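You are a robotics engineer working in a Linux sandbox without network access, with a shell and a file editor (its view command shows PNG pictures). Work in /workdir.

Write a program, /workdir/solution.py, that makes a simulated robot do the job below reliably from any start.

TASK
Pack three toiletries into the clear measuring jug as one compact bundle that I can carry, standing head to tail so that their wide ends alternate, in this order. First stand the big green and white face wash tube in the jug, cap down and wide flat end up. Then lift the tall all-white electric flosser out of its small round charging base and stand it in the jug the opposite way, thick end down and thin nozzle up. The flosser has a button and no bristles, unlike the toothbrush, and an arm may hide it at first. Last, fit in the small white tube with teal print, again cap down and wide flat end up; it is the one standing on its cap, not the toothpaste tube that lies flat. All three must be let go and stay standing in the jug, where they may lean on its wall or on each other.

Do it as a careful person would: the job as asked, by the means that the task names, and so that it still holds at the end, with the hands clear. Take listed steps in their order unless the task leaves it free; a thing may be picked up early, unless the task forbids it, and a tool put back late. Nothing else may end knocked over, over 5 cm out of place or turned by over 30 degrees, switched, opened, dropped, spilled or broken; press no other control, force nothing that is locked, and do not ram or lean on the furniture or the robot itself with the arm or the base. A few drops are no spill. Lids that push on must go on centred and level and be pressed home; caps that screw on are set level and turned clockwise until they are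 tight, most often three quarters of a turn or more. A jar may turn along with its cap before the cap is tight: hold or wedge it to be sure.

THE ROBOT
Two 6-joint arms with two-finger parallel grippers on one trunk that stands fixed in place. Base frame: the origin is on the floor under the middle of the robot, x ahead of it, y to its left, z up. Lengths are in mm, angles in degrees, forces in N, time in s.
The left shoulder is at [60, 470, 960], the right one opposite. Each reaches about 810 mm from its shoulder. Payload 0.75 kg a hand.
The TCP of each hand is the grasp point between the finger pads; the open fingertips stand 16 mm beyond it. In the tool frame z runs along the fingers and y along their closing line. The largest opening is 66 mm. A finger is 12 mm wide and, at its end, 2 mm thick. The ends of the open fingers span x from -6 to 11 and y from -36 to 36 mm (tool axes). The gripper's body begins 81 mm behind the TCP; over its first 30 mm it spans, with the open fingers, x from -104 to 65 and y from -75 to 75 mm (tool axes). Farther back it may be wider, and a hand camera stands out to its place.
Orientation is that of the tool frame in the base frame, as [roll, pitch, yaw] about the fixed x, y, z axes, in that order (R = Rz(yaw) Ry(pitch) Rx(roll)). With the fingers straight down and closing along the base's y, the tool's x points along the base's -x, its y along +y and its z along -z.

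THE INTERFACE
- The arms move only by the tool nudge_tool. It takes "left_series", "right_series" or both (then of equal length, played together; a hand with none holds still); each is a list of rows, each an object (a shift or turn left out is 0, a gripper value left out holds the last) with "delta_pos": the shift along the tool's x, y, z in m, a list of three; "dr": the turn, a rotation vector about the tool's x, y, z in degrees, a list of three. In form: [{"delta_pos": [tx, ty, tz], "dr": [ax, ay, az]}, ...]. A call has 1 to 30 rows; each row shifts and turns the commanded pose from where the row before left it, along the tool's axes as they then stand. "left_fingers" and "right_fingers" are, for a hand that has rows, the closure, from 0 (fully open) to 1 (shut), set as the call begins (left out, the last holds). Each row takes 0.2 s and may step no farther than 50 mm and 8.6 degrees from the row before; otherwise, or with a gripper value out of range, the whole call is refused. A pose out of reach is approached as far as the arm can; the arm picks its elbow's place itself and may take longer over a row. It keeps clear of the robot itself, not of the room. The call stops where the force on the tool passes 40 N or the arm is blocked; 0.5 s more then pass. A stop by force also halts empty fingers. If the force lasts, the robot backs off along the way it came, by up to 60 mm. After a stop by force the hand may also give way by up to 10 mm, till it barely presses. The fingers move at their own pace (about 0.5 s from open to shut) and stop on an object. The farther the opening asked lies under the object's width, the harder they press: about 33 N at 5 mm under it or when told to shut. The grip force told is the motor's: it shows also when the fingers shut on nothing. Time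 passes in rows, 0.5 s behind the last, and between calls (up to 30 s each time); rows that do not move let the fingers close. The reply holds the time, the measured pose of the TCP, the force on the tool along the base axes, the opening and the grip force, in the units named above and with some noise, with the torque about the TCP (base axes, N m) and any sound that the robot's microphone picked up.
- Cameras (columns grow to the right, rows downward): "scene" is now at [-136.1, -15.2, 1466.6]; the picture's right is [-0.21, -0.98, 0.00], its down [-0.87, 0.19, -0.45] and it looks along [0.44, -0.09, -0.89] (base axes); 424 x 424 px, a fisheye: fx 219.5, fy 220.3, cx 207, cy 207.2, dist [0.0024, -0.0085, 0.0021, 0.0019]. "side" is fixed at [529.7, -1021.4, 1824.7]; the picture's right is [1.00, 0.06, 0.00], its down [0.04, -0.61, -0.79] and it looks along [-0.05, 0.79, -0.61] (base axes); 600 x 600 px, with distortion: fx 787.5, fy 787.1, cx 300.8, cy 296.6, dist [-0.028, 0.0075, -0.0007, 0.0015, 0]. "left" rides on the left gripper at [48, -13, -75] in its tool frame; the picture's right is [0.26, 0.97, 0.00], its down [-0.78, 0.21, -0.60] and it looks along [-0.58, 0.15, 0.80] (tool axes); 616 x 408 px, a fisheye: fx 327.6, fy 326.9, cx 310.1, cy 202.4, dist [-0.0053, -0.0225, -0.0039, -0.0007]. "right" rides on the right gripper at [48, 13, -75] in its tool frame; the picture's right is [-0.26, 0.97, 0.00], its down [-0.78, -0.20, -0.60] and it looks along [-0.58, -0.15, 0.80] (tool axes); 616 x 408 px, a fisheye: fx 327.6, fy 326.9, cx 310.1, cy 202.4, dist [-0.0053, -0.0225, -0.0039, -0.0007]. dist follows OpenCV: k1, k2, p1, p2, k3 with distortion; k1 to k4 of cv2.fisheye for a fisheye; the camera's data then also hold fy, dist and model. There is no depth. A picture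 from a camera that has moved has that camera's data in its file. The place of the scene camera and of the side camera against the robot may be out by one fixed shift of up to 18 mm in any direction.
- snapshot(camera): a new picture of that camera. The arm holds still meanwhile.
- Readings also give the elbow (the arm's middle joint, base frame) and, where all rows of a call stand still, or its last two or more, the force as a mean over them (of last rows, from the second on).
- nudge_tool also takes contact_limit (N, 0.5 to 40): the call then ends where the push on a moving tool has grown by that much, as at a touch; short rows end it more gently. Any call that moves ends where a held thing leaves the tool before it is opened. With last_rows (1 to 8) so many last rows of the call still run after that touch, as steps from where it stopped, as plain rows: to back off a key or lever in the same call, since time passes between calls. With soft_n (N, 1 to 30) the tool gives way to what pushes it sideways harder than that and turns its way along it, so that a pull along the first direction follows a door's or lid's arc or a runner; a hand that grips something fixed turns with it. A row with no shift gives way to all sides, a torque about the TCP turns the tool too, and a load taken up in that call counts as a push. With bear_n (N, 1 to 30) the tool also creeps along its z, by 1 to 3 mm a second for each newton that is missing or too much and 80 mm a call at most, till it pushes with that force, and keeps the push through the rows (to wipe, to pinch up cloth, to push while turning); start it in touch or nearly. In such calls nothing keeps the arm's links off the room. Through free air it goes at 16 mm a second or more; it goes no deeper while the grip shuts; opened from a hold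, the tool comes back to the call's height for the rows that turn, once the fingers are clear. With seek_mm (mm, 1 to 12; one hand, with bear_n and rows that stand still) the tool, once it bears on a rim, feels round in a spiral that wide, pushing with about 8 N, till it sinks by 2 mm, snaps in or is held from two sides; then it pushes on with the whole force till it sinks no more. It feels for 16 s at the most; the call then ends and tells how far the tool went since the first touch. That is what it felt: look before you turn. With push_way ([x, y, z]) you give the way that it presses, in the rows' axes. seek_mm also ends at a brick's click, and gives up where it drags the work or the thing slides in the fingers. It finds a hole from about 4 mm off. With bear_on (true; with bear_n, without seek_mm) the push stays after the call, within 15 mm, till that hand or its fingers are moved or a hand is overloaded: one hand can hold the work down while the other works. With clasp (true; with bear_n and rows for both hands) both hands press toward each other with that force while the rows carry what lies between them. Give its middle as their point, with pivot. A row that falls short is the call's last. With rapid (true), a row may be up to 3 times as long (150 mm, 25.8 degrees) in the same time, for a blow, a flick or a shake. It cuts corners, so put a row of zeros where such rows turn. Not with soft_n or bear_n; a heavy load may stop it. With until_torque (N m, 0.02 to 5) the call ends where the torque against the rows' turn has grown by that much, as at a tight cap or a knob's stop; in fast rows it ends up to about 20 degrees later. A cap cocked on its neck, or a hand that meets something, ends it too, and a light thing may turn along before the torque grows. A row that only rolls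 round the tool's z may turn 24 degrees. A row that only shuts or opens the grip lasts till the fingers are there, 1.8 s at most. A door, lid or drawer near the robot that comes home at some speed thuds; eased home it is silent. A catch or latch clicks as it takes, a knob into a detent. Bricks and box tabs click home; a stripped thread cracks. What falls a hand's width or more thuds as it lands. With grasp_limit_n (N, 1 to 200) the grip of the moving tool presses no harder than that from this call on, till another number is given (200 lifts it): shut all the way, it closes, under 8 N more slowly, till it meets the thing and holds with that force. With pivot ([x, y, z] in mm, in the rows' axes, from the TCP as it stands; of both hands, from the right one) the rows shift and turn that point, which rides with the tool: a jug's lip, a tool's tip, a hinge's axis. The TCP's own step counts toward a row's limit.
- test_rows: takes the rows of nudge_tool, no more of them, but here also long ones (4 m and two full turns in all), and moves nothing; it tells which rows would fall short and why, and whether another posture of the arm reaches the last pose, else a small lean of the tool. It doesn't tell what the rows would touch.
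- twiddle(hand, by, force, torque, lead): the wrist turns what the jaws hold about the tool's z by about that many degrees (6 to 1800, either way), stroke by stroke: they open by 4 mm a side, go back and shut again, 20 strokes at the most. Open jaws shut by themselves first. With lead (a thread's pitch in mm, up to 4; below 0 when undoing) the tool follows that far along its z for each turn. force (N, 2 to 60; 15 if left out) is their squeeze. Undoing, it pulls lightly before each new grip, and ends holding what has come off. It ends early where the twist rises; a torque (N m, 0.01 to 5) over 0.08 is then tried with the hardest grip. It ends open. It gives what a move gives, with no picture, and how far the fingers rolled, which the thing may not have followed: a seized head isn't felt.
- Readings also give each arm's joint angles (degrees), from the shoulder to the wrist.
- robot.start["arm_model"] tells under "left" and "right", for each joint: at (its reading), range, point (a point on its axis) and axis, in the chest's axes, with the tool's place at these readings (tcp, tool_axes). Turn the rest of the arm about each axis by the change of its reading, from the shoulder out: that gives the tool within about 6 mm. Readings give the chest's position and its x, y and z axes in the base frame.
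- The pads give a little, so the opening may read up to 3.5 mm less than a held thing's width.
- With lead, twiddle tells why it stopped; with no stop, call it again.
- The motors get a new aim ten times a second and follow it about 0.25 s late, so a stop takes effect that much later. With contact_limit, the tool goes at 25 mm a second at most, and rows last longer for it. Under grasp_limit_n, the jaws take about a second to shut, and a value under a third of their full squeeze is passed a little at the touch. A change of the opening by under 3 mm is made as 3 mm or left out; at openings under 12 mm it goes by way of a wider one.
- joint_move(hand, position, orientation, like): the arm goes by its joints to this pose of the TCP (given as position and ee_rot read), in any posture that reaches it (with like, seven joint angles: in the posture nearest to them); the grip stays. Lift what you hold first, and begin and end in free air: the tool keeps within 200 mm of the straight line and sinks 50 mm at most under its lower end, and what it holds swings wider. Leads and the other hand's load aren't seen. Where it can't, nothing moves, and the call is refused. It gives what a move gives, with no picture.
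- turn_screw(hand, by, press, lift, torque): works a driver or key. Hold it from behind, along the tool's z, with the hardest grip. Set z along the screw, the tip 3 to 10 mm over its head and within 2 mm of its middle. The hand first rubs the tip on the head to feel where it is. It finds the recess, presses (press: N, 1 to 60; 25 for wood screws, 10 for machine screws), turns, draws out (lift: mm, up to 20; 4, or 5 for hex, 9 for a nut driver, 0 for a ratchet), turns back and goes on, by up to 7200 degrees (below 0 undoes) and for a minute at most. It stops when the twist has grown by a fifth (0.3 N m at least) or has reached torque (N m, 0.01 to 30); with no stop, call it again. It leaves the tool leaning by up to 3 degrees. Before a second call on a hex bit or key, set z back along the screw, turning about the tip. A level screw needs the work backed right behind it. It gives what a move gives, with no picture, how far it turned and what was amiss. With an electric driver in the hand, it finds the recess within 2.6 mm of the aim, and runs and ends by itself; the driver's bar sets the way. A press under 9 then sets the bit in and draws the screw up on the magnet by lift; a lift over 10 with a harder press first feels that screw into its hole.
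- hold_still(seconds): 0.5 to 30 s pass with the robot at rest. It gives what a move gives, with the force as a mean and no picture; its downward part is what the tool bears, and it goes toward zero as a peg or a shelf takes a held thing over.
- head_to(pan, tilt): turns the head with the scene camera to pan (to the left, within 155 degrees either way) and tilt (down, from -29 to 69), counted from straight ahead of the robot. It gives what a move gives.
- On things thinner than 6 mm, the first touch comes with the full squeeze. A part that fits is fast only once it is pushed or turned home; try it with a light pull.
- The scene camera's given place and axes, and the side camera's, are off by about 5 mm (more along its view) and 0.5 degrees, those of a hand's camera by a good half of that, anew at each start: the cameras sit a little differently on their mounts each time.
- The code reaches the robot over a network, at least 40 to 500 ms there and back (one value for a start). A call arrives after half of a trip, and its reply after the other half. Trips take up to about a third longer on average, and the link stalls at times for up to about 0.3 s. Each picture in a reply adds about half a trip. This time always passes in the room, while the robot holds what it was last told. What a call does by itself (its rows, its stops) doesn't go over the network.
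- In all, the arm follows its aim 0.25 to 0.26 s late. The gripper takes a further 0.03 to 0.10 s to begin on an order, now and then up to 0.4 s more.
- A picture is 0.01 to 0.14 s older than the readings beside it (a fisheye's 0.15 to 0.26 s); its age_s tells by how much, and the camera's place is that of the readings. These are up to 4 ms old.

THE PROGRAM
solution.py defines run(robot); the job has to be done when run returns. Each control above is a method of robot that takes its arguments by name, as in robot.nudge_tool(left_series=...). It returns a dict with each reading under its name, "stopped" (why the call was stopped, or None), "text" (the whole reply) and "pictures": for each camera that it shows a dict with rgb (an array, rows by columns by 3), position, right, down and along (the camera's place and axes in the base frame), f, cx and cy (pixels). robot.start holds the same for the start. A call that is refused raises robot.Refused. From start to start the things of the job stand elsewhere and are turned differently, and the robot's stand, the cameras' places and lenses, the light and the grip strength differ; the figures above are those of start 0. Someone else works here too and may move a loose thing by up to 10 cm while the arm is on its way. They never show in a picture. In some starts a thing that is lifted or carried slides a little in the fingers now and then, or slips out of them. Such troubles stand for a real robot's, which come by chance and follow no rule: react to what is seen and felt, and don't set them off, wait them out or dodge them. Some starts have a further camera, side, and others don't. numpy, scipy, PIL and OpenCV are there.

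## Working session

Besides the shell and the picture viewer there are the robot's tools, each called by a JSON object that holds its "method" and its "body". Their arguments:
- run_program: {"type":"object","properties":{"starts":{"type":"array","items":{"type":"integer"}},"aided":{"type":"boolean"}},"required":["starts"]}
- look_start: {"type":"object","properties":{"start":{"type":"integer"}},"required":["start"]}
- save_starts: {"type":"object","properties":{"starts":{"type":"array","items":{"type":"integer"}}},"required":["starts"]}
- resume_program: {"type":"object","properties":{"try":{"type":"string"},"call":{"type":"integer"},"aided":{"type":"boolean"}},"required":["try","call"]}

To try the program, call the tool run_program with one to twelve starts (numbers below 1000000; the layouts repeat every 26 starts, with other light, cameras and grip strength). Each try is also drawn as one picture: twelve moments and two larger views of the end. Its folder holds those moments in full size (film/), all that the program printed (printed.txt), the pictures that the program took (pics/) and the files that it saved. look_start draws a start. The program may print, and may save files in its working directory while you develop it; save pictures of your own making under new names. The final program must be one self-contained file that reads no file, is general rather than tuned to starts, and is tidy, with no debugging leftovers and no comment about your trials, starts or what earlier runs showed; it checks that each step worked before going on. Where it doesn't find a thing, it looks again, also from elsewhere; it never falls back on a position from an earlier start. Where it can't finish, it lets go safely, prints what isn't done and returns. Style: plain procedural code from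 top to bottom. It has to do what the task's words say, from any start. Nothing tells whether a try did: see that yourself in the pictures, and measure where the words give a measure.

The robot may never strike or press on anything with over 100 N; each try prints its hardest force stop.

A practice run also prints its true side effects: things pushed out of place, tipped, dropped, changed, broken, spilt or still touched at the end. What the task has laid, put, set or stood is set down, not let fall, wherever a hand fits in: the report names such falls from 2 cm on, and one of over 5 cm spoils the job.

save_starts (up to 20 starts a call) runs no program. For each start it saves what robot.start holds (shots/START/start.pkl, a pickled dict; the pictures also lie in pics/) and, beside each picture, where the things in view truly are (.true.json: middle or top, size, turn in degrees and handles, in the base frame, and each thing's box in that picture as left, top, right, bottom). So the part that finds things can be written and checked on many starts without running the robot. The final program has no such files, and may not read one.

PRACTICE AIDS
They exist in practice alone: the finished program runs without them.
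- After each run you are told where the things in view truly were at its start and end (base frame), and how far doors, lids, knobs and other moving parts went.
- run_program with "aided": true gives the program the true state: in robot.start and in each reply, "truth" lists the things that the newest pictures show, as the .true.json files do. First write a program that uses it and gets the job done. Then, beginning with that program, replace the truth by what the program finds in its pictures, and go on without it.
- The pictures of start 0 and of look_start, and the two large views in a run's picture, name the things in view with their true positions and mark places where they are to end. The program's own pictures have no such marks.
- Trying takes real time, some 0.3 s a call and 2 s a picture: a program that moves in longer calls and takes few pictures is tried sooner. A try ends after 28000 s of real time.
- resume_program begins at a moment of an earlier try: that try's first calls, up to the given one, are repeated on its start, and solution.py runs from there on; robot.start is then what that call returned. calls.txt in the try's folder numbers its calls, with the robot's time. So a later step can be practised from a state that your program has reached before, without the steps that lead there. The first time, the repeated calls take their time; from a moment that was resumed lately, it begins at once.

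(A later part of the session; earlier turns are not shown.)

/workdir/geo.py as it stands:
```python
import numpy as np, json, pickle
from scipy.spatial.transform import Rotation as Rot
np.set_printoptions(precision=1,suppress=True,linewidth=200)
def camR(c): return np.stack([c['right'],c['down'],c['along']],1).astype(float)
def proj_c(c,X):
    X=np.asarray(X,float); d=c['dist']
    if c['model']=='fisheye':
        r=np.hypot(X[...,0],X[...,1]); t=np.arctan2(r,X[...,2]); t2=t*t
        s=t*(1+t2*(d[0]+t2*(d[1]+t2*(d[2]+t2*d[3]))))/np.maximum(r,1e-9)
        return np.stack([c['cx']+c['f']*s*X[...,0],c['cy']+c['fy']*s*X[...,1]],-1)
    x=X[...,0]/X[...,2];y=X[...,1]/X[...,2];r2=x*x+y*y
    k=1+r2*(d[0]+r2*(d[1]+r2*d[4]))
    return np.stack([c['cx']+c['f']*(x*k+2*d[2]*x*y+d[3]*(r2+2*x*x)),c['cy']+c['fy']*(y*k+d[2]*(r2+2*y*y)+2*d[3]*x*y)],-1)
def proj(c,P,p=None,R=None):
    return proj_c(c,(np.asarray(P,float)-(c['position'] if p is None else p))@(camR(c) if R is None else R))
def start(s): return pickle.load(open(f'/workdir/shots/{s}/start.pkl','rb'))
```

View /workdir/v/a.png

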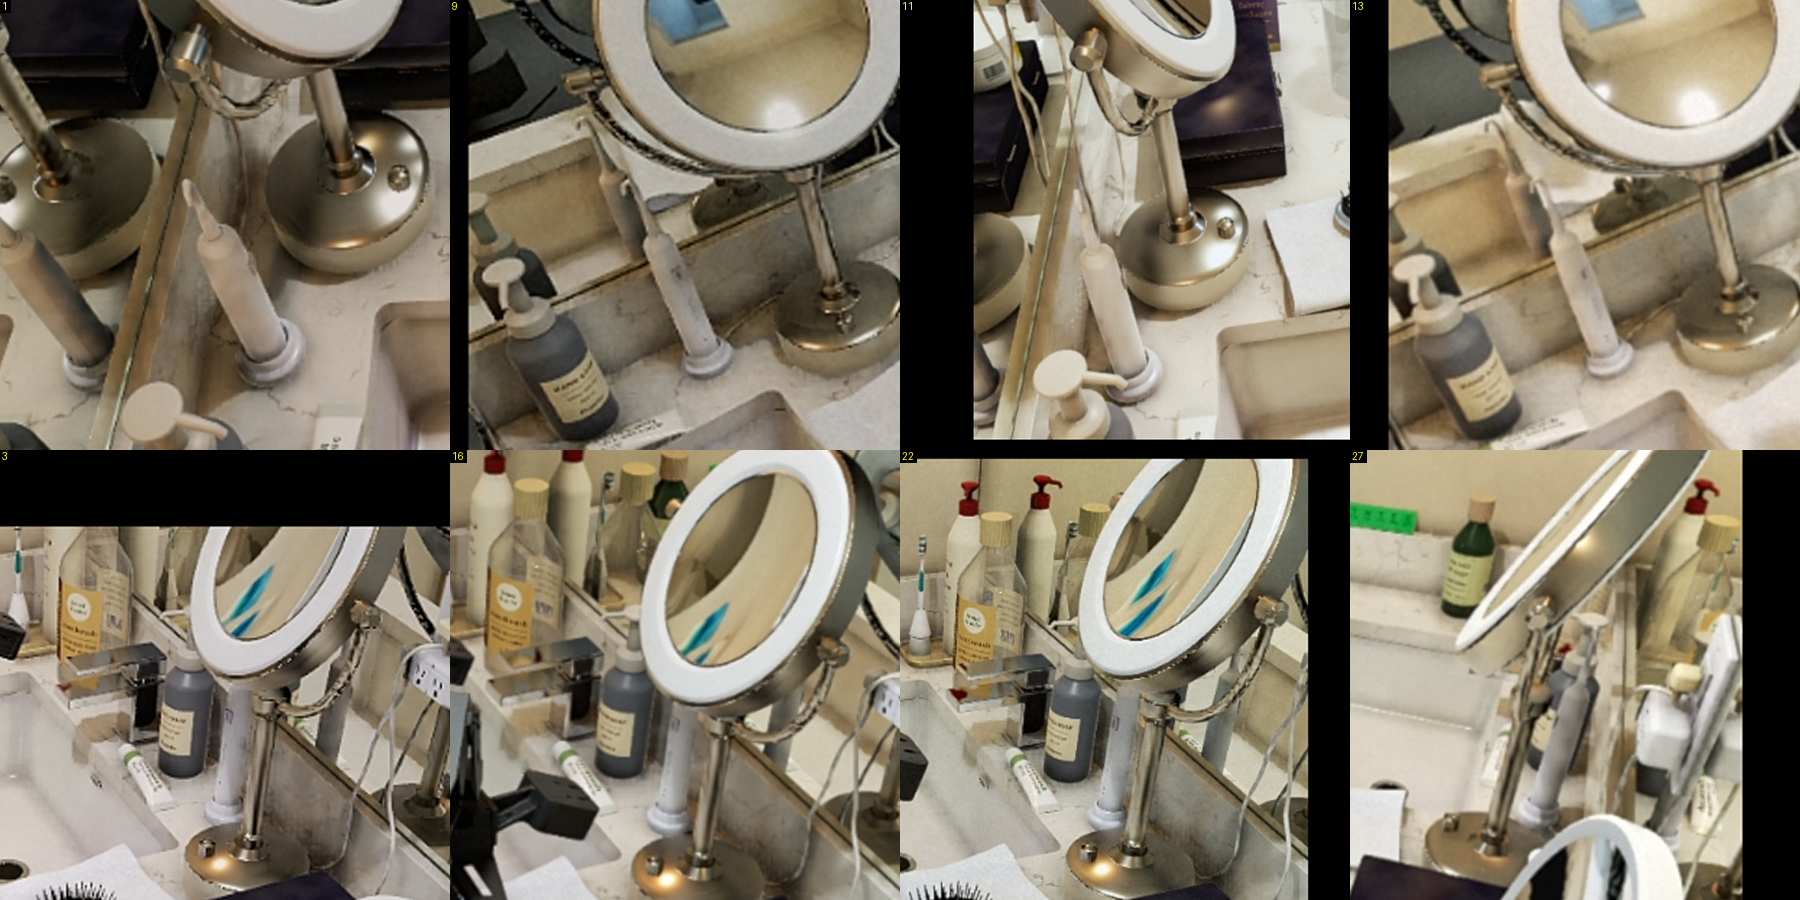

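```bash
cd /workdir
cat > solution.py <<'E'
import numpy as np, time, pickle
from scipy.spatial.transform import Rotation as Rot
np.set_printoptions(precision=1,suppress=True,linewidth=200)
def pose(r,h): return np.array(r[h+'_position']), Rot.from_euler('xyz',r[h+'_ee_rot'],degrees=True).as_matrix()
def tool(az,tilt,roll=0):
    R=Rot.from_euler('xyz',[180,0,180],degrees=True)
    return (Rot.from_euler('z',az,degrees=True)*Rot.from_euler('y',-(90-tilt),degrees=True)*R*Rot.from_euler('z',roll,degrees=True)).as_matrix()
def rows(p0,R0,p1,R1,step=30,turn=6):
    rv=Rot.from_matrix(R0.T@R1).as_rotvec(degrees=True)
    n=int(max(1,np.ceil(np.linalg.norm(p1-p0)/step),np.ceil(np.linalg.norm(rv)/turn)))
    out=[];R=R0
    for k in range(n):
        out.append({'delta_pos':list(map(float,R.T@(p1-p0)/n/1000)),'dr':list(map(float,rv/n))})
        R=R@Rot.from_rotvec(rv/n,degrees=True).as_matrix()
    return out
def run(robot):
    r=robot.start
    cmd={h:pose(r,h) for h in('left','right')}
    log=[]
    def go(h,p,R,snap=False,**k):
        p=np.array(p,float)
        r=robot.nudge_tool(**{h+'_series':rows(*cmd[h],p,R)+[{}]*2},**k)
        cmd[h]=(p,R)
        if r['stopped'] or 'reach' in r['text']: print(r['stopped'],r['text'][-200:])
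        if snap: robot.snapshot(camera=h)
        log.append(r)
        return r
    go('left',[300,470,1180],tool(0,60))
    go('right',[280,-450,1180],tool(0,80))
    robot.head_to(pan=0,tilt=40)
    s=robot.snapshot(camera='scene')
    t=[t for t in s['truth'] if t['name']=='muscle gel tube'][0]
    c=np.array(t['centre']); rad=np.degrees(np.arctan2(c[1]+470,c[0]-60))
    az=rad+(t['yaw']-rad+90)%180-90
    R=tool(az,75); G=np.array([c[0],c[1],997])
    go('right',G-R[:,2]*70,R,True)
    go('right',G,R,True)
    r=go('right',G,R,True,right_fingers=1); print(r['right_opening'],r['right_grip_force'])
    go('right',G+[0,0,110],R,True)
    robot.snapshot(camera='scene')
    log.clear()
    rng=np.random.default_rng(1)
    for i in range(45):
        while True:
            p=np.array([rng.uniform(280,480),rng.uniform(-450,50),rng.uniform(1165,1260)])
            rad=np.degrees(np.arctan2(p[1]+470,p[0]-60))
            R=tool(rad+rng.uniform(-45,45),rng.uniform(30,85),rng.uniform(-20,20))
            if 420<np.linalg.norm(p-200*R[:,2]-[60,-470,960])<590: break
        go('right',p,R)
    pickle.dump((robot.start['arm_model'],log),open('log.pkl','wb'))
E
```

```text
(no output)
```

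{"method": "run_program", "body": {"starts": [2,19,21], "aided": true}}

```text
start 2: the program ran to its end; ended at 152 s after 58 calls; force stops 0; side effects: antiseptic is still touched; picture: runs/005_start2/film.png
truly, at the start (base frame, mm): face wash tube middle [330.0, -20.0, 970.0], turned -90.0 degrees; jug top [441.0, -115.0, 904.0], turned -79.0 degrees; power flosser middle [728.0, 266.0, 1036.0], turned -78.0 degrees; muscle gel tube middle [448.0, -271.0, 956.0], turned 45.0 degrees; measuring jug middle [444.0, -129.0, 972.0], turned -79.0 degrees; box clasp middle [552.0, -102.0, 944.0], turned to -0.0 degrees (shut 0.0, open 80.0); bandage box middle [578.0, -270.0, 951.0], turned -90.0 degrees; wrapped bandage middle [583.0, -269.0, 944.0], its own corners [[541.0, -254.0, 902.0], [541.0, -284.0, 902.0], [612.0, -284.0, 996.0], [612.0, -254.0, 996.0]], 68% lying open; wrapped bandage middle [589.0, -271.0, 949.0], its own corners [[552.0, -256.0, 902.0], [552.0, -286.0, 902.0], [615.0, -286.0, 1004.0], [615.0, -256.0, 1004.0]], 60% lying open; wrapped bandage middle [595.0, -269.0, 954.0], its own corners [[564.0, -254.0, 902.0], [564.0, -284.0, 902.0], [617.0, -284.0, 1010.0], [617.0, -254.0, 1010.0]], 49% lying open; wrapped bandage middle [599.0, -271.0, 957.0], its own corners [[572.0, -256.0, 902.0], [572.0, -286.0, 902.0], [618.0, -286.0, 1014.0], [618.0, -256.0, 1014.0]], 45% lying open; tub lid middle [657.0, -154.0, 1038.0], turned -72.0 degrees; body butter tub middle [657.0, -154.0, 1012.0], turned -72.0 degrees; jewelry box lid middle [634.0, -101.0, 973.0], turned to -0.0 degrees (shut 0.0, open 92.0); hairbrush middle [394.0, 122.0, 930.0], turned -7.0 degrees; jewelry box middle [631.0, -101.0, 925.0], turned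 -89.0 degrees
truly, at the end (base frame, mm): face wash tube middle [330.0, -20.0, 970.0], turned -90.0 degrees; jug top [429.0, -89.0, 904.0], turned -96.0 degrees; power flosser middle [728.0, 266.0, 1036.0], turned -78.0 degrees; muscle gel tube middle [378.0, -114.0, 1155.0], turned 100.0 degrees; measuring jug middle [428.0, -104.0, 972.0], turned -96.0 degrees; box clasp middle [552.0, -102.0, 944.0], turned to -0.0 degrees (shut 0.0, open 80.0); tub lid middle [657.0, -154.0, 1038.0], turned -72.0 degrees; body butter tub middle [657.0, -154.0, 1012.0], turned -72.0 degrees; jewelry box lid middle [634.0, -101.0, 973.0], turned to -0.0 degrees (shut 0.0, open 92.0); bandage box middle [578.0, -270.0, 951.0], turned -90.0 degrees; wrapped bandage middle [595.0, -269.0, 954.0], its own corners [[564.0, -254.0, 902.0], [564.0, -284.0, 902.0], [617.0, -284.0, 1010.0], [617.0, -254.0, 1010.0]], 49% lying open; wrapped bandage middle [583.0, -269.0, 944.0], its own corners [[541.0, -254.0, 902.0], [541.0, -284.0, 902.0], [612.0, -284.0, 996.0], [612.0, -254.0, 996.0]], 68% lying open; wrapped bandage middle [589.0, -271.0, 949.0], its own corners [[552.0, -256.0, 902.0], [552.0, -286.0, 902.0], [615.0, -286.0, 1004.0], [615.0, -256.0, 1004.0]], 60% lying open; hairbrush middle [394.0, 122.0, 930.0], turned -7.0 degrees; white mirror head middle [708.0, -308.0, 1197.0], turned to 17.1 degrees (shut -15.0, open 35.0); jewelry box middle [631.0, -101.0, 925.0], turned -89.0 degrees
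truly, parts that move: box clasp turns from 0 (shut) to 80 (open) degrees: -0 at the start, -0 to -0 on the way, -0 at the end; jewelry box lid turns from 0 (shut) to 92 (open) degrees: -0 at the start, -0 to -0 on the way, -0 at the end; corner tap lever turns from 0 (shut) to 24 (open) degrees: -0 at the start, -0 to -0 on the way, -0 at the end; monday lid turns from 0 (shut) to 110 (open) degrees: -0 at the start, -0 to -0 on the way, -0 at the end; sunday lid turns from 0 (shut) to 110 (open) degrees: -0 at the start, -0 to -0 on the way, -0 at the end; tuesday lid turns from 0 (shut) to 110 (open) degrees: -0 at the start, -0 to -0 on the way, -0 at the end; wednesday lid turns from 0 (shut) to 110 (open) degrees: -0 at the start, -0 to -0 on the way, -0 at the end; soap pump slides from 0 (shut) to 12 (open) mm: -0 at the start, -0 to -0 on the way, -0 at the end
9.5 32.4

start 19: the program ran to its end; ended at 145 s after 58 calls; force stops 0; side effects: jug tipped; jug was pushed out of place; picture: runs/005_start19/film.png
truly, at the start (base frame, mm): face wash tube middle [367.0, -29.0, 970.0], turned 175.0 degrees; jug top [410.0, -140.0, 904.0], turned 0.0 degrees; power flosser middle [728.0, 266.0, 1036.0], turned -78.0 degrees; muscle gel tube middle [448.0, -263.0, 956.0], turned 28.0 degrees; measuring jug middle [425.0, -140.0, 972.0], turned 0.0 degrees; box clasp middle [552.0, -102.0, 944.0], turned to -0.0 degrees (shut 0.0, open 80.0); hairbrush middle [394.0, 122.0, 930.0], turned -7.0 degrees; white face cloth middle [429.0, 140.0, 907.0], its own corners [[286.0, 48.0, 905.0], [290.0, 52.0, 910.0], [589.0, 86.0, 908.0], [586.0, 89.0, 903.0]], 50% lying open; bandage box middle [578.0, -270.0, 951.0], turned -90.0 degrees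; tub lid middle [657.0, -154.0, 1038.0], turned -72.0 degrees; wrapped bandage middle [583.0, -269.0, 944.0], its own corners [[541.0, -254.0, 902.0], [541.0, -284.0, 902.0], [612.0, -284.0, 996.0], [612.0, -254.0, 996.0]], 68% lying open; jewelry box lid middle [634.0, -101.0, 973.0], turned to -0.0 degrees (shut 0.0, open 92.0); wrapped bandage middle [589.0, -271.0, 949.0], its own corners [[552.0, -256.0, 902.0], [552.0, -286.0, 902.0], [615.0, -286.0, 1004.0], [615.0, -256.0, 1004.0]], 60% lying open; wrapped bandage middle [595.0, -269.0, 954.0], its own corners [[564.0, -254.0, 902.0], [564.0, -284.0, 902.0], [617.0, -284.0, 1010.0], [617.0, -254.0, 1010.0]], 49% lying open; wrapped bandage middle [599.0, -271.0, 957.0], its own corners [[572.0, -256.0, 902.0], [572.0, -286.0, 902.0], [618.0, -286.0, 1014.0], [618.0, -256.0, 1014.0]], 45% lying open; body butter tub middle [657.0, -154.0, 1012.0], turned -72.0 degrees
truly, at the end (base frame, mm): face wash tube middle [349.0, 71.0, 926.0], turned 178.0 degrees; jug top [435.0, -55.0, 950.0], turned -6.0 degrees; power flosser middle [728.0, 266.0, 1036.0], turned -78.0 degrees; muscle gel tube middle [347.0, -48.0, 909.0], turned 39.0 degrees; measuring jug middle [460.0, 11.0, 952.0], turned -6.0 degrees; box clasp middle [552.0, -102.0, 944.0], turned to -0.0 degrees (shut 0.0, open 80.0); tub lid middle [657.0, -154.0, 1038.0], turned -72.0 degrees; bandage box middle [578.0, -270.0, 951.0], turned -90.0 degrees; wrapped bandage middle [583.0, -269.0, 944.0], its own corners [[541.0, -254.0, 902.0], [541.0, -284.0, 902.0], [612.0, -284.0, 996.0], [612.0, -254.0, 996.0]], 68% lying open; wrapped bandage middle [595.0, -269.0, 954.0], its own corners [[564.0, -254.0, 902.0], [564.0, -284.0, 902.0], [617.0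, -284.0, 1010.0], [617.0, -254.0, 1010.0]], 49% lying open; wrapped bandage middle [589.0, -271.0, 949.0], its own corners [[552.0, -256.0, 902.0], [552.0, -286.0, 902.0], [615.0, -286.0, 1004.0], [615.0, -256.0, 1004.0]], 60% lying open; body butter tub middle [657.0, -154.0, 1012.0], turned -72.0 degrees; jewelry box lid middle [634.0, -101.0, 973.0], turned to -0.0 degrees (shut 0.0, open 92.0); white mirror head middle [708.0, -308.0, 1197.0], turned to 17.1 degrees (shut -15.0, open 35.0); jewelry box middle [631.0, -101.0, 925.0], turned -89.0 degrees; hairbrush middle [395.0, 128.0, 930.0], turned -6.0 degrees
truly, parts that move: box clasp turns from 0 (shut) to 80 (open) degrees: -0 at the start, -0 to -0 on the way, -0 at the end; jewelry box lid turns from 0 (shut) to 92 (open) degrees: -0 at the start, -0 to -0 on the way, -0 at the end; corner tap lever turns from 0 (shut) to 24 (open) degrees: -0 at the start, -0 to -0 on the way, -0 at the end; monday lid turns from 0 (shut) to 110 (open) degrees: -0 at the start, -0 to -0 on the way, -0 at the end; sunday lid turns from 0 (shut) to 110 (open) degrees: -0 at the start, -0 to -0 on the way, -0 at the end; tuesday lid turns from 0 (shut) to 110 (open) degrees: -0 at the start, -0 to -0 on the way, -0 at the end; wednesday lid turns from 0 (shut) to 110 (open) degrees: -0 at the start, -0 to -0 on the way, -0 at the end; soap pump slides from 0 (shut) to 12 (open) mm: -0 at the start, -0 to -0 on the way, -0 at the end
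9.3 23.4
stopped in row 6 (right hand): the held thing left the tool; the commanded pose is now the measured one xes: [[1.0, 0.0, 0.0], [0.0, 1.0, 0.0], [0.0, 0.0, 1.0]]
head pan, tilt: [0.0, 40.0]
heard: thud
stopped in row 6 (right hand): the held thing left the tool; the commanded pose is now the measured one

start 21: the program ran to its end; ended at 144 s after 58 calls; force stops 0; side effects: antiseptic is still touched; picture: runs/005_start21/film.png
truly, at the start (base frame, mm): face wash tube middle [372.0, -9.0, 970.0], turned -101.0 degrees; jug top [381.0, -165.0, 904.0], turned 5.0 degrees; power flosser middle [728.0, 266.0, 1036.0], turned -78.0 degrees; muscle gel tube middle [440.0, -332.0, 956.0], turned 31.0 degrees; measuring jug middle [396.0, -164.0, 972.0], turned 5.0 degrees; box clasp middle [552.0, -102.0, 944.0], turned to -0.0 degrees (shut 0.0, open 80.0); bandage box middle [578.0, -270.0, 951.0], turned -90.0 degrees; wrapped bandage middle [583.0, -269.0, 944.0], its own corners [[541.0, -254.0, 902.0], [541.0, -284.0, 902.0], [612.0, -284.0, 996.0], [612.0, -254.0, 996.0]], 68% lying open; wrapped bandage middle [589.0, -271.0, 949.0], its own corners [[552.0, -256.0, 902.0], [552.0, -286.0, 902.0], [615.0, -286.0, 1004.0], [615.0, -256.0, 1004.0]], 60% lying open; wrapped bandage middle [595.0, -269.0, 954.0], its own corners [[564.0, -254.0, 902.0], [564.0, -284.0, 902.0], [617.0, -284.0, 1010.0], [617.0, -254.0, 1010.0]], 49% lying open; wrapped bandage middle [599.0, -271.0, 957.0], its own corners [[572.0, -256.0, 902.0], [572.0, -286.0, 902.0], [618.0, -286.0, 1014.0], [618.0, -256.0, 1014.0]], 45% lying open; wrapped bandage middle [601.0, -269.0, 958.0], its own corners [[579.0, -254.0, 902.0], [579.0, -284.0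, 902.0], [619.0, -284.0, 1017.0], [619.0, -254.0, 1017.0]], 42% lying open; tub lid middle [657.0, -154.0, 1038.0], turned -72.0 degrees; body butter tub middle [657.0, -154.0, 1012.0], turned -72.0 degrees; jewelry box lid middle [634.0, -101.0, 973.0], turned to -0.0 degrees (shut 0.0, open 92.0); hairbrush middle [394.0, 122.0, 930.0], turned -7.0 degrees
truly, at the end (base frame, mm): face wash tube middle [372.0, -9.0, 970.0], turned -102.0 degrees; jug top [380.0, -150.0, 904.0], turned 21.0 degrees; power flosser middle [728.0, 266.0, 1036.0], turned -78.0 degrees; muscle gel tube middle [376.0, -114.0, 1161.0], turned 101.0 degrees; measuring jug middle [394.0, -145.0, 972.0], turned 21.0 degrees; box clasp middle [552.0, -102.0, 944.0], turned to -0.0 degrees (shut 0.0, open 80.0); tub lid middle [657.0, -154.0, 1038.0], turned -72.0 degrees; body butter tub middle [657.0, -154.0, 1012.0], turned -72.0 degrees; jewelry box lid middle [634.0, -101.0, 973.0], turned to -0.0 degrees (shut 0.0, open 92.0); bandage box middle [578.0, -270.0, 951.0], turned -90.0 degrees; wrapped bandage middle [595.0, -269.0, 954.0], its own corners [[564.0, -254.0, 902.0], [564.0, -284.0, 902.0], [617.0, -284.0, 1010.0], [617.0, -254.0, 1010.0]], 49% lying open; wrapped bandage middle [583.0, -269.0, 944.0], its own corners [[541.0, -254.0, 902.0], [541.0, -284.0, 902.0], [612.0, -284.0, 996.0], [612.0, -254.0, 996.0]], 68% lying open; wrapped bandage middle [589.0, -271.0, 949.0], its own corners [[552.0, -256.0, 902.0], [552.0, -286.0, 902.0], [615.0, -286.0, 1004.0], [615.0, -256.0, 1004.0]], 60% lying open; wrapped bandage middle [601.0, -269.0, 958.0], its own corners [[579.0, -254.0, 902.0], [579.0, -284.0, 902.0], [619.0, -284.0, 1017.0], [619.0, -254.0, 1017.0]], 42% lying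 open; wrapped bandage middle [599.0, -271.0, 957.0], its own corners [[572.0, -256.0, 902.0], [572.0, -286.0, 902.0], [618.0, -286.0, 1014.0], [618.0, -256.0, 1014.0]], 45% lying open; white mirror head middle [708.0, -308.0, 1197.0], turned to 17.1 degrees (shut -15.0, open 35.0)
truly, parts that move: box clasp turns from 0 (shut) to 80 (open) degrees: -0 at the start, -0 to -0 on the way, -0 at the end; jewelry box lid turns from 0 (shut) to 92 (open) degrees: -0 at the start, -0 to -0 on the way, -0 at the end; corner tap lever turns from 0 (shut) to 24 (open) degrees: -0 at the start, -0 to -0 on the way, -0 at the end; monday lid turns from 0 (shut) to 110 (open) degrees: -0 at the start, -0 to -0 on the way, -0 at the end; sunday lid turns from 0 (shut) to 110 (open) degrees: -0 at the start, -0 to -0 on the way, -0 at the end; tuesday lid turns from 0 (shut) to 110 (open) degrees: -0 at the start, -0 to -0 on the way, -0 at the end; wednesday lid turns from 0 (shut) to 110 (open) degrees: -0 at the start, -0 to -0 on the way, -0 at the end; white mirror head turns from -15 (shut) to 35 (open) degrees: 17.1 at the start, 17.1 to 17.1 on the way, 17.1 at the end
9.2 33.7
```

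```bash
cd /workdir; cat > errfit.py <<'E'
from geo import *
from scipy.optimize import least_squares
import sys
def fk(m,q):
    R=np.eye(3);t=np.zeros(3); ax=[];pt=[]
    for a,p,dq in zip(m['axis'],m['point'],np.array(q)-m['at']):
        a=np.array(a);p=np.array(p)
        ax.append(R@a);pt.append(R@p+t+[0,0,960])
        if not a.any(): continue
        Q=Rot.from_rotvec(a*dq,degrees=True).as_matrix()
        t=R@(p-Q@p)+t;R=R@Q
    return R@np.array(m['tcp'])+t+[0,0,960],R@np.array(m['tool_axes']).T,np.array(ax),np.array(pt)
if __name__=='__main__':
 for s in (2,19,21):
    am,L=pickle.load(open(f'runs/005_start{s}/log.pkl','rb'))
    D=[]
    for r in L:
        t=[t for t in r['truth'] if t['name']=='muscle gel tube']
        if t and r['right_opening']>5:
            p=np.array(r['right_position']);R=Rot.from_euler('xyz',r['right_ee_rot'],degrees=True).as_matrix()
            D.append((p,R,r['right_joint angles'],t[0]))
    print(s,len(D))
    if len(D)<15: continue
    loc=np.array([R.T@(t['centre']-p) for p,R,q,t in D])
    print(loc.mean(0),loc.std(0)); print(loc[::3].T)
    print('fk err',np.array([fk(am['right'],q)[0]-p for p,R,q,t in D]).std(0))
    J=[0,1,3,4,5,6]
    def pred(x,p,R,q,grav):
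        _,_,ax,pt=fk(am['right'],q)
        dq=x[:6].copy()
        if grav:
            com=p-110*R[:,2]
            for k,j in enumerate(J): dq[k]+=x[12+k]*np.dot(np.cross(com-pt[j],[0,0,-1]),ax[j])/100
        w=np.radians(dq)[:,None]*ax[J]
        dp=np.cross(w,p-pt[J]).sum(0); Rt=Rot.from_rotvec(w.sum(0)).as_matrix()@R
        return p+dp+Rt@x[6:9], Rt@Rot.from_rotvec(x[9:12],degrees=True).as_matrix()@R0
    p,R,q,t=D[0]
    R0=np.linalg.inv(Rot.from_euler('y',-15,degrees=True).as_matrix()@np.diag([-1,1,-1.]))
    for grav in (0,1):
        def res(x):
            o=[]
            for p,R,q,t in D:
                c,Q=pred(x,p,R,q,grav)
                o.append(np.r_[c-t['centre'],np.degrees(np.arccos(Q[2,2]))-t['tilt']])
            return np.r_[np.concatenate(o),x[:6]/10,x[9:]/10]
        r=least_squares(res,np.r_[np.zeros(6),loc.mean(0),np.zeros(9)],loss='soft_l1')
        print(grav,r.x,r.fun[:4*len(D)].reshape(-1,4).std(0))
    print(r.fun[:4*len(D)].reshape(-1,4).T[:,::2])
E
python3 errfit.py
```

```text
2 45
[13.7 -2.  47.6] [1.6 0.8 0.5]
[[13.6 12.8 14.5 15.  14.2 13.5 11.7 12.6 14.3 14.5 13.8 13.1 11.9 14.1 14.7]
 [-1.8 -1.7 -2.7 -2.  -2.7 -1.5 -2.7 -2.7 -2.2 -1.  -2.2 -3.9 -1.6 -3.  -3.3]
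 [47.4 47.6 47.7 47.8 46.3 48.3 48.  47.4 47.6 47.6 47.  47.5 47.2 47.7 47.8]]
fk err [0.2 0.2 0.3]
0 [ 0.1  0.1  0.  -0.7  0.   1.3 13.1 -0.7 47.   1.1  1.5 -0.3  0.   0.   0.   0.   0.   0. ] [0.4 0.6 0.5 0.4]
1 [ 0.1  0.1 -0.8 -0.7  0.1  0.8 13.  -0.6 48.1  1.   1.4 -0.3  0.  -0.   0.2  0.4  0.2 -0.2] [0.4 0.6 0.4 0.4]
[[ 0.2  0.1 -0.2 -0.3 -0.4  0.5 -0.  -0.2  0.3 -0.8  0.3  0.4 -0.1  0.1 -0.2  0.5 -1.1 -0.8  0.6  0.3 -0.7 -0.  -0.6]
 [ 0.3 -0.3  0.3  0.1 -1.3 -0.7  0.4 -0.6 -0.6  0.4 -0.7 -0.1 -0.5 -0.5 -0.5  0.   0.2  0.2 -0.  -0.5  0.6  0.7  0.4]
 [-0.3 -0.1 -0.3 -0.2 -0.  -0.1 -1.   0.1 -0.2  0.5  0.3  0.3  0.1  0.3  0.5 -0.1  0.6  0.2  0.2  1.3  0.3  0.5  0.7]
 [ 0.1 -0.7 -0.3 -0.7  0.   0.  -0.2 -0.1 -0.5 -0.  -0.1 -0.1 -0.1  0.2 -0.   0.3  0.2 -0.1 -0.2  0.4  0.3  0.8  0.4]]
19 16
[17.3  1.2 54.2] [2.8 0.8 4. ]
[[12.8 15.9 13.2 13.9 16.6 17.3]
 [ 0.5  1.5  1.4  0.4  2.6 -0. ]
 [45.  51.4 51.4 55.1 56.5 56.2]]
fk err [0.2 0.2 0.3]
0 [-0.4 -0.8  0.7  1.3 -1.1 -0.4 19.1 -1.1 56.8  0.4  3.5 -0.1  0.   0.   0.   0.   0.   0. ] [1.3 1.  3.6 0.6]
1 [-0.4 -0.2 -2.6  1.3 -0.6  0.5 19.2 -1.3 61.4  0.8  3.1 -0.2 -0.  -0.2  0.8  1.5  1.1  0.1] [1.3 1.  3.8 0.7]
[[ 3.9  1.6  0.1 -0.2 -0.1 -1.5  1.3 -0.6]
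 [ 2.9  0.2 -0.4  0.3  0.7  0.3 -0.9  0.2]
 [-8.8 -0.1 -0.6 -1.1 -0.6  2.6  3.4  3.8]
 [-2.4  0.1  0.4 -0.3  0.1  0.5  0.2  0.9]]
21 45
[12.9 -2.3 45. ] [1.  1.3 1.3]
[[12.8 11.9 11.7 11.8 13.5 13.6 11.5 13.3 12.6 12.3 14.2 14.  14.9 13.3 14.3]
 [-4.4 -0.9 -2.  -0.8 -2.4 -2.5 -4.1 -3.5 -0.9 -1.2 -1.7 -3.3 -2.9 -2.4 -2.4]
 [44.6 45.7 42.2 42.1 43.6 45.2 45.8 44.1 45.4 45.3 44.2 44.4 48.1 45.1 44.8]]
fk err [0.2 0.2 0.2]
0 [-0.5 -0.2  0.2  0.5  0.2  1.  11.5 -1.3 45.3  1.8  1.2 -0.5  0.   0.   0.   0.   0.   0. ] [0.5 0.7 0.6 0.4]
1 [-0.5  0.2 -0.2  0.5  0.4  1.4 11.4 -1.3 45.8  1.9  1.  -0.5  0.  -0.1  0.   0.3  0.3  0. ] [0.5 0.7 0.6 0.4]
[[-0.2 -0.3 -0.6  0.4 -0.3 -1.  -0.5  0.   0.1 -0.5 -0.2 -0.1 -0.5 -0.3  0.2  1.2  0.1  0.1 -0.6 -0.2  0.3  0.3 -0.2]
 [ 0.3 -0.5  1.4  0.3  0.  -0.5  0.7 -0.6 -1.  -0.2 -0.9  1.   0.  -0.1  0.2  0.1  0.1 -0.5  0.6 -1.4  0.8  1.2  0.1]
 [-0.9 -0.1 -1.  -1.5 -0.1  0.5 -0.9 -0.1  0.4  0.1  0.2  0.1 -0.1 -0.4 -0.3  0.3  0.3  0.4  0.9  1.3 -0.   0.6  0.6]
 [-0.3 -0.4  0.6  0.1  0.3 -0.6 -0.5 -0.5  0.3  0.5 -0.4 -0.2  0.2  0.1 -0.  -0.5  0.1  0.7  0.1  0.2  0.3  0.1 -0.4]]
```

```bash
cd /workdir
python3 - <<'E'
from errfit import *
am,L=pickle.load(open(f'runs/005_start19/log.pkl','rb'))
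for r in L[:18]:
    T={t['name']:t for t in r['truth']}
    p=np.array(r['right_position']);R=Rot.from_euler('xyz',r['right_ee_rot'],degrees=True).as_matrix()
    t=T['muscle gel tube']
    print(r['clock'],R.T@(t['centre']-p),r['right_opening'],r['right_grip_force'],t['foot_top_z'],T['measuring jug']['centre'],T['measuring jug']['tilt'])
import glob
for s in range(26):
    T={}
    for f in glob.glob(f'shots/{s}/pics/*.true.json'):
        for t in json.load(open(f))['things']: T.setdefault(t['name'],t)
    J=np.array(T['jug']['top'][:2]); y=np.radians(T['jug']['yaw']); H=J+np.outer(np.linspace(60,101,9),[np.cos(y),np.sin(y)])
    F=np.array(T['face wash tube']['centre'][:2]); G=np.array(T['muscle gel tube']['centre'][:2]); n=np.linalg.norm
    SL=np.array([60,470]);SR=np.array([60,-470])
    print(s,'jug-face %d jug-gel %d handle-face %d handle-gel %d face-gel %d'%(n(J-F),n(J-G),n(H-F,axis=1).min(),n(H-G,axis=1).min(),n(F-G)),' L: jug %d face %d gel %d  R: jug %d face %d gel %d'%tuple(n(X-S) for S in(SL,SR) for X in (J,F,G)))
E
```

```text
18.6 [12.8  0.5 45. ] 8.1 22.5 [1089.0, 1203.0] [460.0, 10.0, 952.0] 83Traceback (most recent call last):
  File "<stdin>", line 7, in <module>
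KeyError: 'measuring jug'
```

```bash
cd /workdir; python3 - <<'E'
from errfit import *
am,L=pickle.load(open(f'runs/005_start19/log.pkl','rb'))
for r in L[:18]:
    T={t['name']:t for t in r['truth']}
    p=np.array(r['right_position']);R=Rot.from_euler('xyz',r['right_ee_rot'],degrees=True).as_matrix()
    t=T.get('muscle gel tube')
    if t: print(r['clock'],R.T@(t['centre']-p),r['right_opening'],r['right_grip_force'],t['foot_top_z'],T.get('measuring jug',{}).get('centre'))
import glob
for s in range(26):
    T={}
    for f in glob.glob(f'shots/{s}/pics/*.true.json'):
        for t in json.load(open(f))['things']: T.setdefault(t['name'],t)
    J=np.array(T['jug']['top'][:2]); y=np.radians(T['jug']['yaw']); H=J+np.outer(np.linspace(60,101,9),[np.cos(y),np.sin(y)])
    F=np.array(T['face wash tube']['centre'][:2]); G=np.array(T['muscle gel tube']['centre'][:2]); n=np.linalg.norm
    SL=np.array([60,470]);SR=np.array([60,-470])
    print(s,'jug-face %d jug-gel %d handle-face %d handle-gel %d face-gel %d'%(n(J-F),n(J-G),n(H-F,axis=1).min(),n(H-G,axis=1).min(),n(F-G)),' L: jug %d face %d gel %d  R: jug %d face %d gel %d'%tuple(n(X-S) for S in(SL,SR) for X in (J,F,G)))
E
```

```text
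18.6 [12.8  0.5 45. ] 8.1 22.5 [1089.0, 1203.0] [460.0, 10.0, 952.0]
21.9 [16.9  1.7 47.2] 8.1 23.0 [1121.0, 1242.0] None
24.9 [16.9  1.  50.9] 6.9 22.8 [1112.0, 1232.0] [460.0, 10.0, 952.0]
28.1 [15.9  1.5 51.4] 6.9 22.8 [1104.0, 1222.0] None
30.8 [20.8  1.9 54.3] 6.3 22.9 [1095.0, 1212.0] [460.0, 10.0, 952.0]
33.0 [17.4  2.5 53.6] 6.3 21.9 [1127.0, 1247.0] None
36.3 [13.2  1.4 51.4] 6.3 23.1 [1127.0, 1246.0] [460.0, 10.0, 952.0]
39.9 [16.1  0.4 55.4] 6.3 22.9 [1126.0, 1241.0] None
41.5 [15.9  0.5 55.2] 6.3 23.3 [1107.0, 1221.0] None
45.0 [13.9  0.4 55.1] 5.4 23.3 [1139.0, 1254.0] [460.0, 10.0, 952.0]
49.8 [20.1  1.8 58.2] 5.4 22.5 [1123.0, 1242.0] None
51.5 [22.2  0.8 59.3] 5.4 22.7 [1079.0, 1197.0] None
56.1 [16.6  2.6 56.5] 5.4 22.6 [1086.0, 1203.0] [460.0, 10.0, 952.0]
60.8 [22.1  0.3 58.6] 5.4 23.3 [1071.0, 1192.0] None
63.4 [18.7  1.9 58.4] 5.4 23.2 [1072.0, 1187.0] None
66.0 [17.3 -0.  56.2] 5.4 23.0 [1068.0, 1187.0] [460.0, 10.0, 952.0]
67.8 [17.5 -1.1 58.8] 4.5 22.7 [1084.0, 1202.0] [460.0, 10.0, 952.0]
70.2 [19.9  2.2 63.9] 3.3 23.2 [1061.0, 1183.0] [460.0, 10.0, 952.0]
0 jug-face 149 jug-gel 178 handle-face 207 handle-gel 78 face-gel 321  L: jug 686 face 584 gel 858  R: jug 459 face 595 gel 383
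1 jug-face 195 jug-gel 121 handle-face 255 handle-gel 151 face-gel 190  L: jug 732 face 551 gel 661  R: jug 534 face 638 gel 454
2 jug-face 146 jug-gel 156 handle-face 196 handle-gel 58 face-gel 277  L: jug 698 face 559 gel 836  R: jug 520 face 524 gel 436
3 jug-face 160 jug-gel 222 handle-face 162 handle-gel 168 face-gel 344  L: jug 585 face 440 gel 680  R: jug 619 face 721 gel 397
4 jug-face 154 jug-gel 195 handle-face 174 handle-gel 227 face-gel 334  L: jug 702 face 552 gel 853  R: jug 551 face 614 gel 418
5 jug-face 149 jug-gel 158 handle-face 192 handle-gel 104 face-gel 306  L: jug 726 face 583 gel 870  R: jug 508 face 583 gel 438
6 jug-face 210 jug-gel 143 handle-face 116 handle-gel 173 face-gel 263  L: jug 720 face 572 gel 825  R: jug 355 face 555 gel 426
7 jug-face 144 jug-gel 213 handle-face 186 handle-gel 238 face-gel 322  L: jug 679 face 535 gel 827  R: jug 508 face 559 gel 324
8 jug-face 193 jug-gel 125 handle-face 252 handle-gel 154 face-gel 174  L: jug 665 face 480 gel 587  R: jug 540 face 650 gel 478
9 jug-face 135 jug-gel 264 handle-face 102 handle-gel 318 face-gel 322  L: jug 602 face 466 gel 717  R: jug 656 face 680 gel 396
10 jug-face 213 jug-gel 169 handle-face 271 handle-gel 123 face-gel 331  L: jug 762 face 550 gel 850  R: jug 472 face 550 gel 317
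11 jug-face 173 jug-gel 130 handle-face 230 handle-gel 148 face-gel 167  L: jug 636 face 463 gel 581  R: jug 559 face 636 gel 473
12 jug-face 137 jug-gel 183 handle-face 195 handle-gel 128 face-gel 284  L: jug 673 face 581 gel 853  R: jug 408 face 540 gel 397
13 jug-face 151 jug-gel 134 handle-face 179 handle-gel 174 face-gel 258  L: jug 618 face 474 gel 683  R: jug 554 face 647 gel 420
14 jug-face 135 jug-gel 182 handle-face 151 handle-gel 195 face-gel 316  L: jug 654 face 531 gel 817  R: jug 571 face 653 gel 476
15 jug-face 149 jug-gel 200 handle-face 141 handle-gel 199 face-gel 339  L: jug 682 face 535 gel 848  R: jug 503 face 579 gel 364
16 jug-face 122 jug-gel 159 handle-face 133 handle-gel 193 face-gel 80  L: jug 681 face 592 gel 643  R: jug 551 face 499 gel 419
17 jug-face 138 jug-gel 220 handle-face 185 handle-gel 214 face-gel 346  L: jug 703 face 566 gel 888  R: jug 555 face 602 gel 435
18 jug-face 186 jug-gel 154 handle-face 200 handle-gel 114 face-gel 323  L: jug 666 face 493 gel 762  R: jug 563 face 672 gel 427
19 jug-face 119 jug-gel 128 handle-face 151 handle-gel 124 face-gel 247  L: jug 703 face 585 gel 829  R: jug 481 face 537 gel 439
20 jug-face 138 jug-gel 223 handle-face 185 handle-gel 140 face-gel 295  L: jug 716 face 579 gel 778  R: jug 561 face 608 gel 339
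21 jug-face 156 jug-gel 177 handle-face 165 handle-gel 172 face-gel 330  L: jug 711 face 571 gel 887  R: jug 442 face 556 gel 404
22 jug-face 146 jug-gel 130 handle-face 119 handle-gel 190 face-gel 237  L: jug 685 face 556 gel 793  R: jug 620 face 578 gel 548
23 jug-face 119 jug-gel 244 handle-face 137 handle-gel 151 face-gel 244  L: jug 551 face 460 gel 682  R: jug 691 face 642 gel 459
24 jug-face 201 jug-gel 140 handle-face 102 handle-gel 196 face-gel 337  L: jug 584 face 430 gel 681  R: jug 494 face 680 gel 355
25 jug-face 149 jug-gel 144 handle-face 174 handle-gel 202 face-gel 141  L: jug 633 face 485 gel 552  R: jug 539 face 614 gel 473
```

```bash
cd /workdir
cat > solution.py <<'E'
import numpy as np, time, pickle
from scipy.spatial.transform import Rotation as Rot
def pose(r,h): return np.array(r[h+'_position']), Rot.from_euler('xyz',r[h+'_ee_rot'],degrees=True).as_matrix()
def tool(az,tilt,roll=0):
    R=Rot.from_euler('xyz',[180,0,180],degrees=True)
    return (Rot.from_euler('z',az,degrees=True)*Rot.from_euler('y',-(90-tilt),degrees=True)*R*Rot.from_euler('z',roll,degrees=True)).as_matrix()
def count(p0,R0,p1,R1,step=35,turn=7):
    return int(max(1,np.ceil(np.linalg.norm(p1-p0)/step),np.ceil(np.degrees(Rot.from_matrix(R0.T@R1).magnitude())/turn)))
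def rows(p0,R0,p1,R1,n):
    rv=Rot.from_matrix(R0.T@R1).as_rotvec(degrees=True)
    out=[];R=R0
    for k in range(n):
        out.append({'delta_pos':list(map(float,R.T@(p1-p0)/n/1000)),'dr':list(map(float,rv/n))})
        R=R@Rot.from_rotvec(rv/n,degrees=True).as_matrix()
    return out
def run(robot):
    r=robot.start
    cmd={h:pose(r,h) for h in('left','right')}
    log=[]
    def go(snap=True,**T):
        T={h:(np.array(v[0],float),tool(*v[1:])) for h,v in T.items()}
        n=max(count(*cmd[h],*T[h]) for h in T)
        r=robot.nudge_tool(**{h+'_series':rows(*cmd[h],*T[h],n)+[{}]*3 for h in T})
        cmd.update(T)
        if r['stopped'] or 'reach' in r['text']: print(r['stopped'],r['text'][-200:])
        for h in T:
            if snap: log.append((h,r,robot.snapshot(camera=h)))
        return r
    go(left=([250,150,1160],-15,80),right=([250,-170,1160],10,80))
    go(left=([230,260,1120],-35,72),right=([230,-300,1120],15,72))
    go(left=([350,300,1160],-65,80),right=([350,-380,1160],55,80))
    go(left=([420,380,1130],-70,62),right=([430,-450,1130],75,62))
    go(left=([330,440,1180],-10,65),right=([300,-470,1180],10,80))
    robot.head_to(pan=0,tilt=40)
    s=robot.snapshot(camera='scene'); log.append(('scene',None,s))
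    F=np.array([t for t in s['truth'] if t['name']=='power flosser'][0]['centre'])
    go(left=(F+[-260,40,90],-10,50))
    go(left=(F+[-170,85,70],-25,42))
    go(left=(F+[-90,24,60],-15,25))
    go(snap=False,left=(F+[-260,40,90],-10,50))
    pickle.dump((robot.start['arm_model'],log),open('log.pkl','wb'))
E
```

```text
(no output)
```

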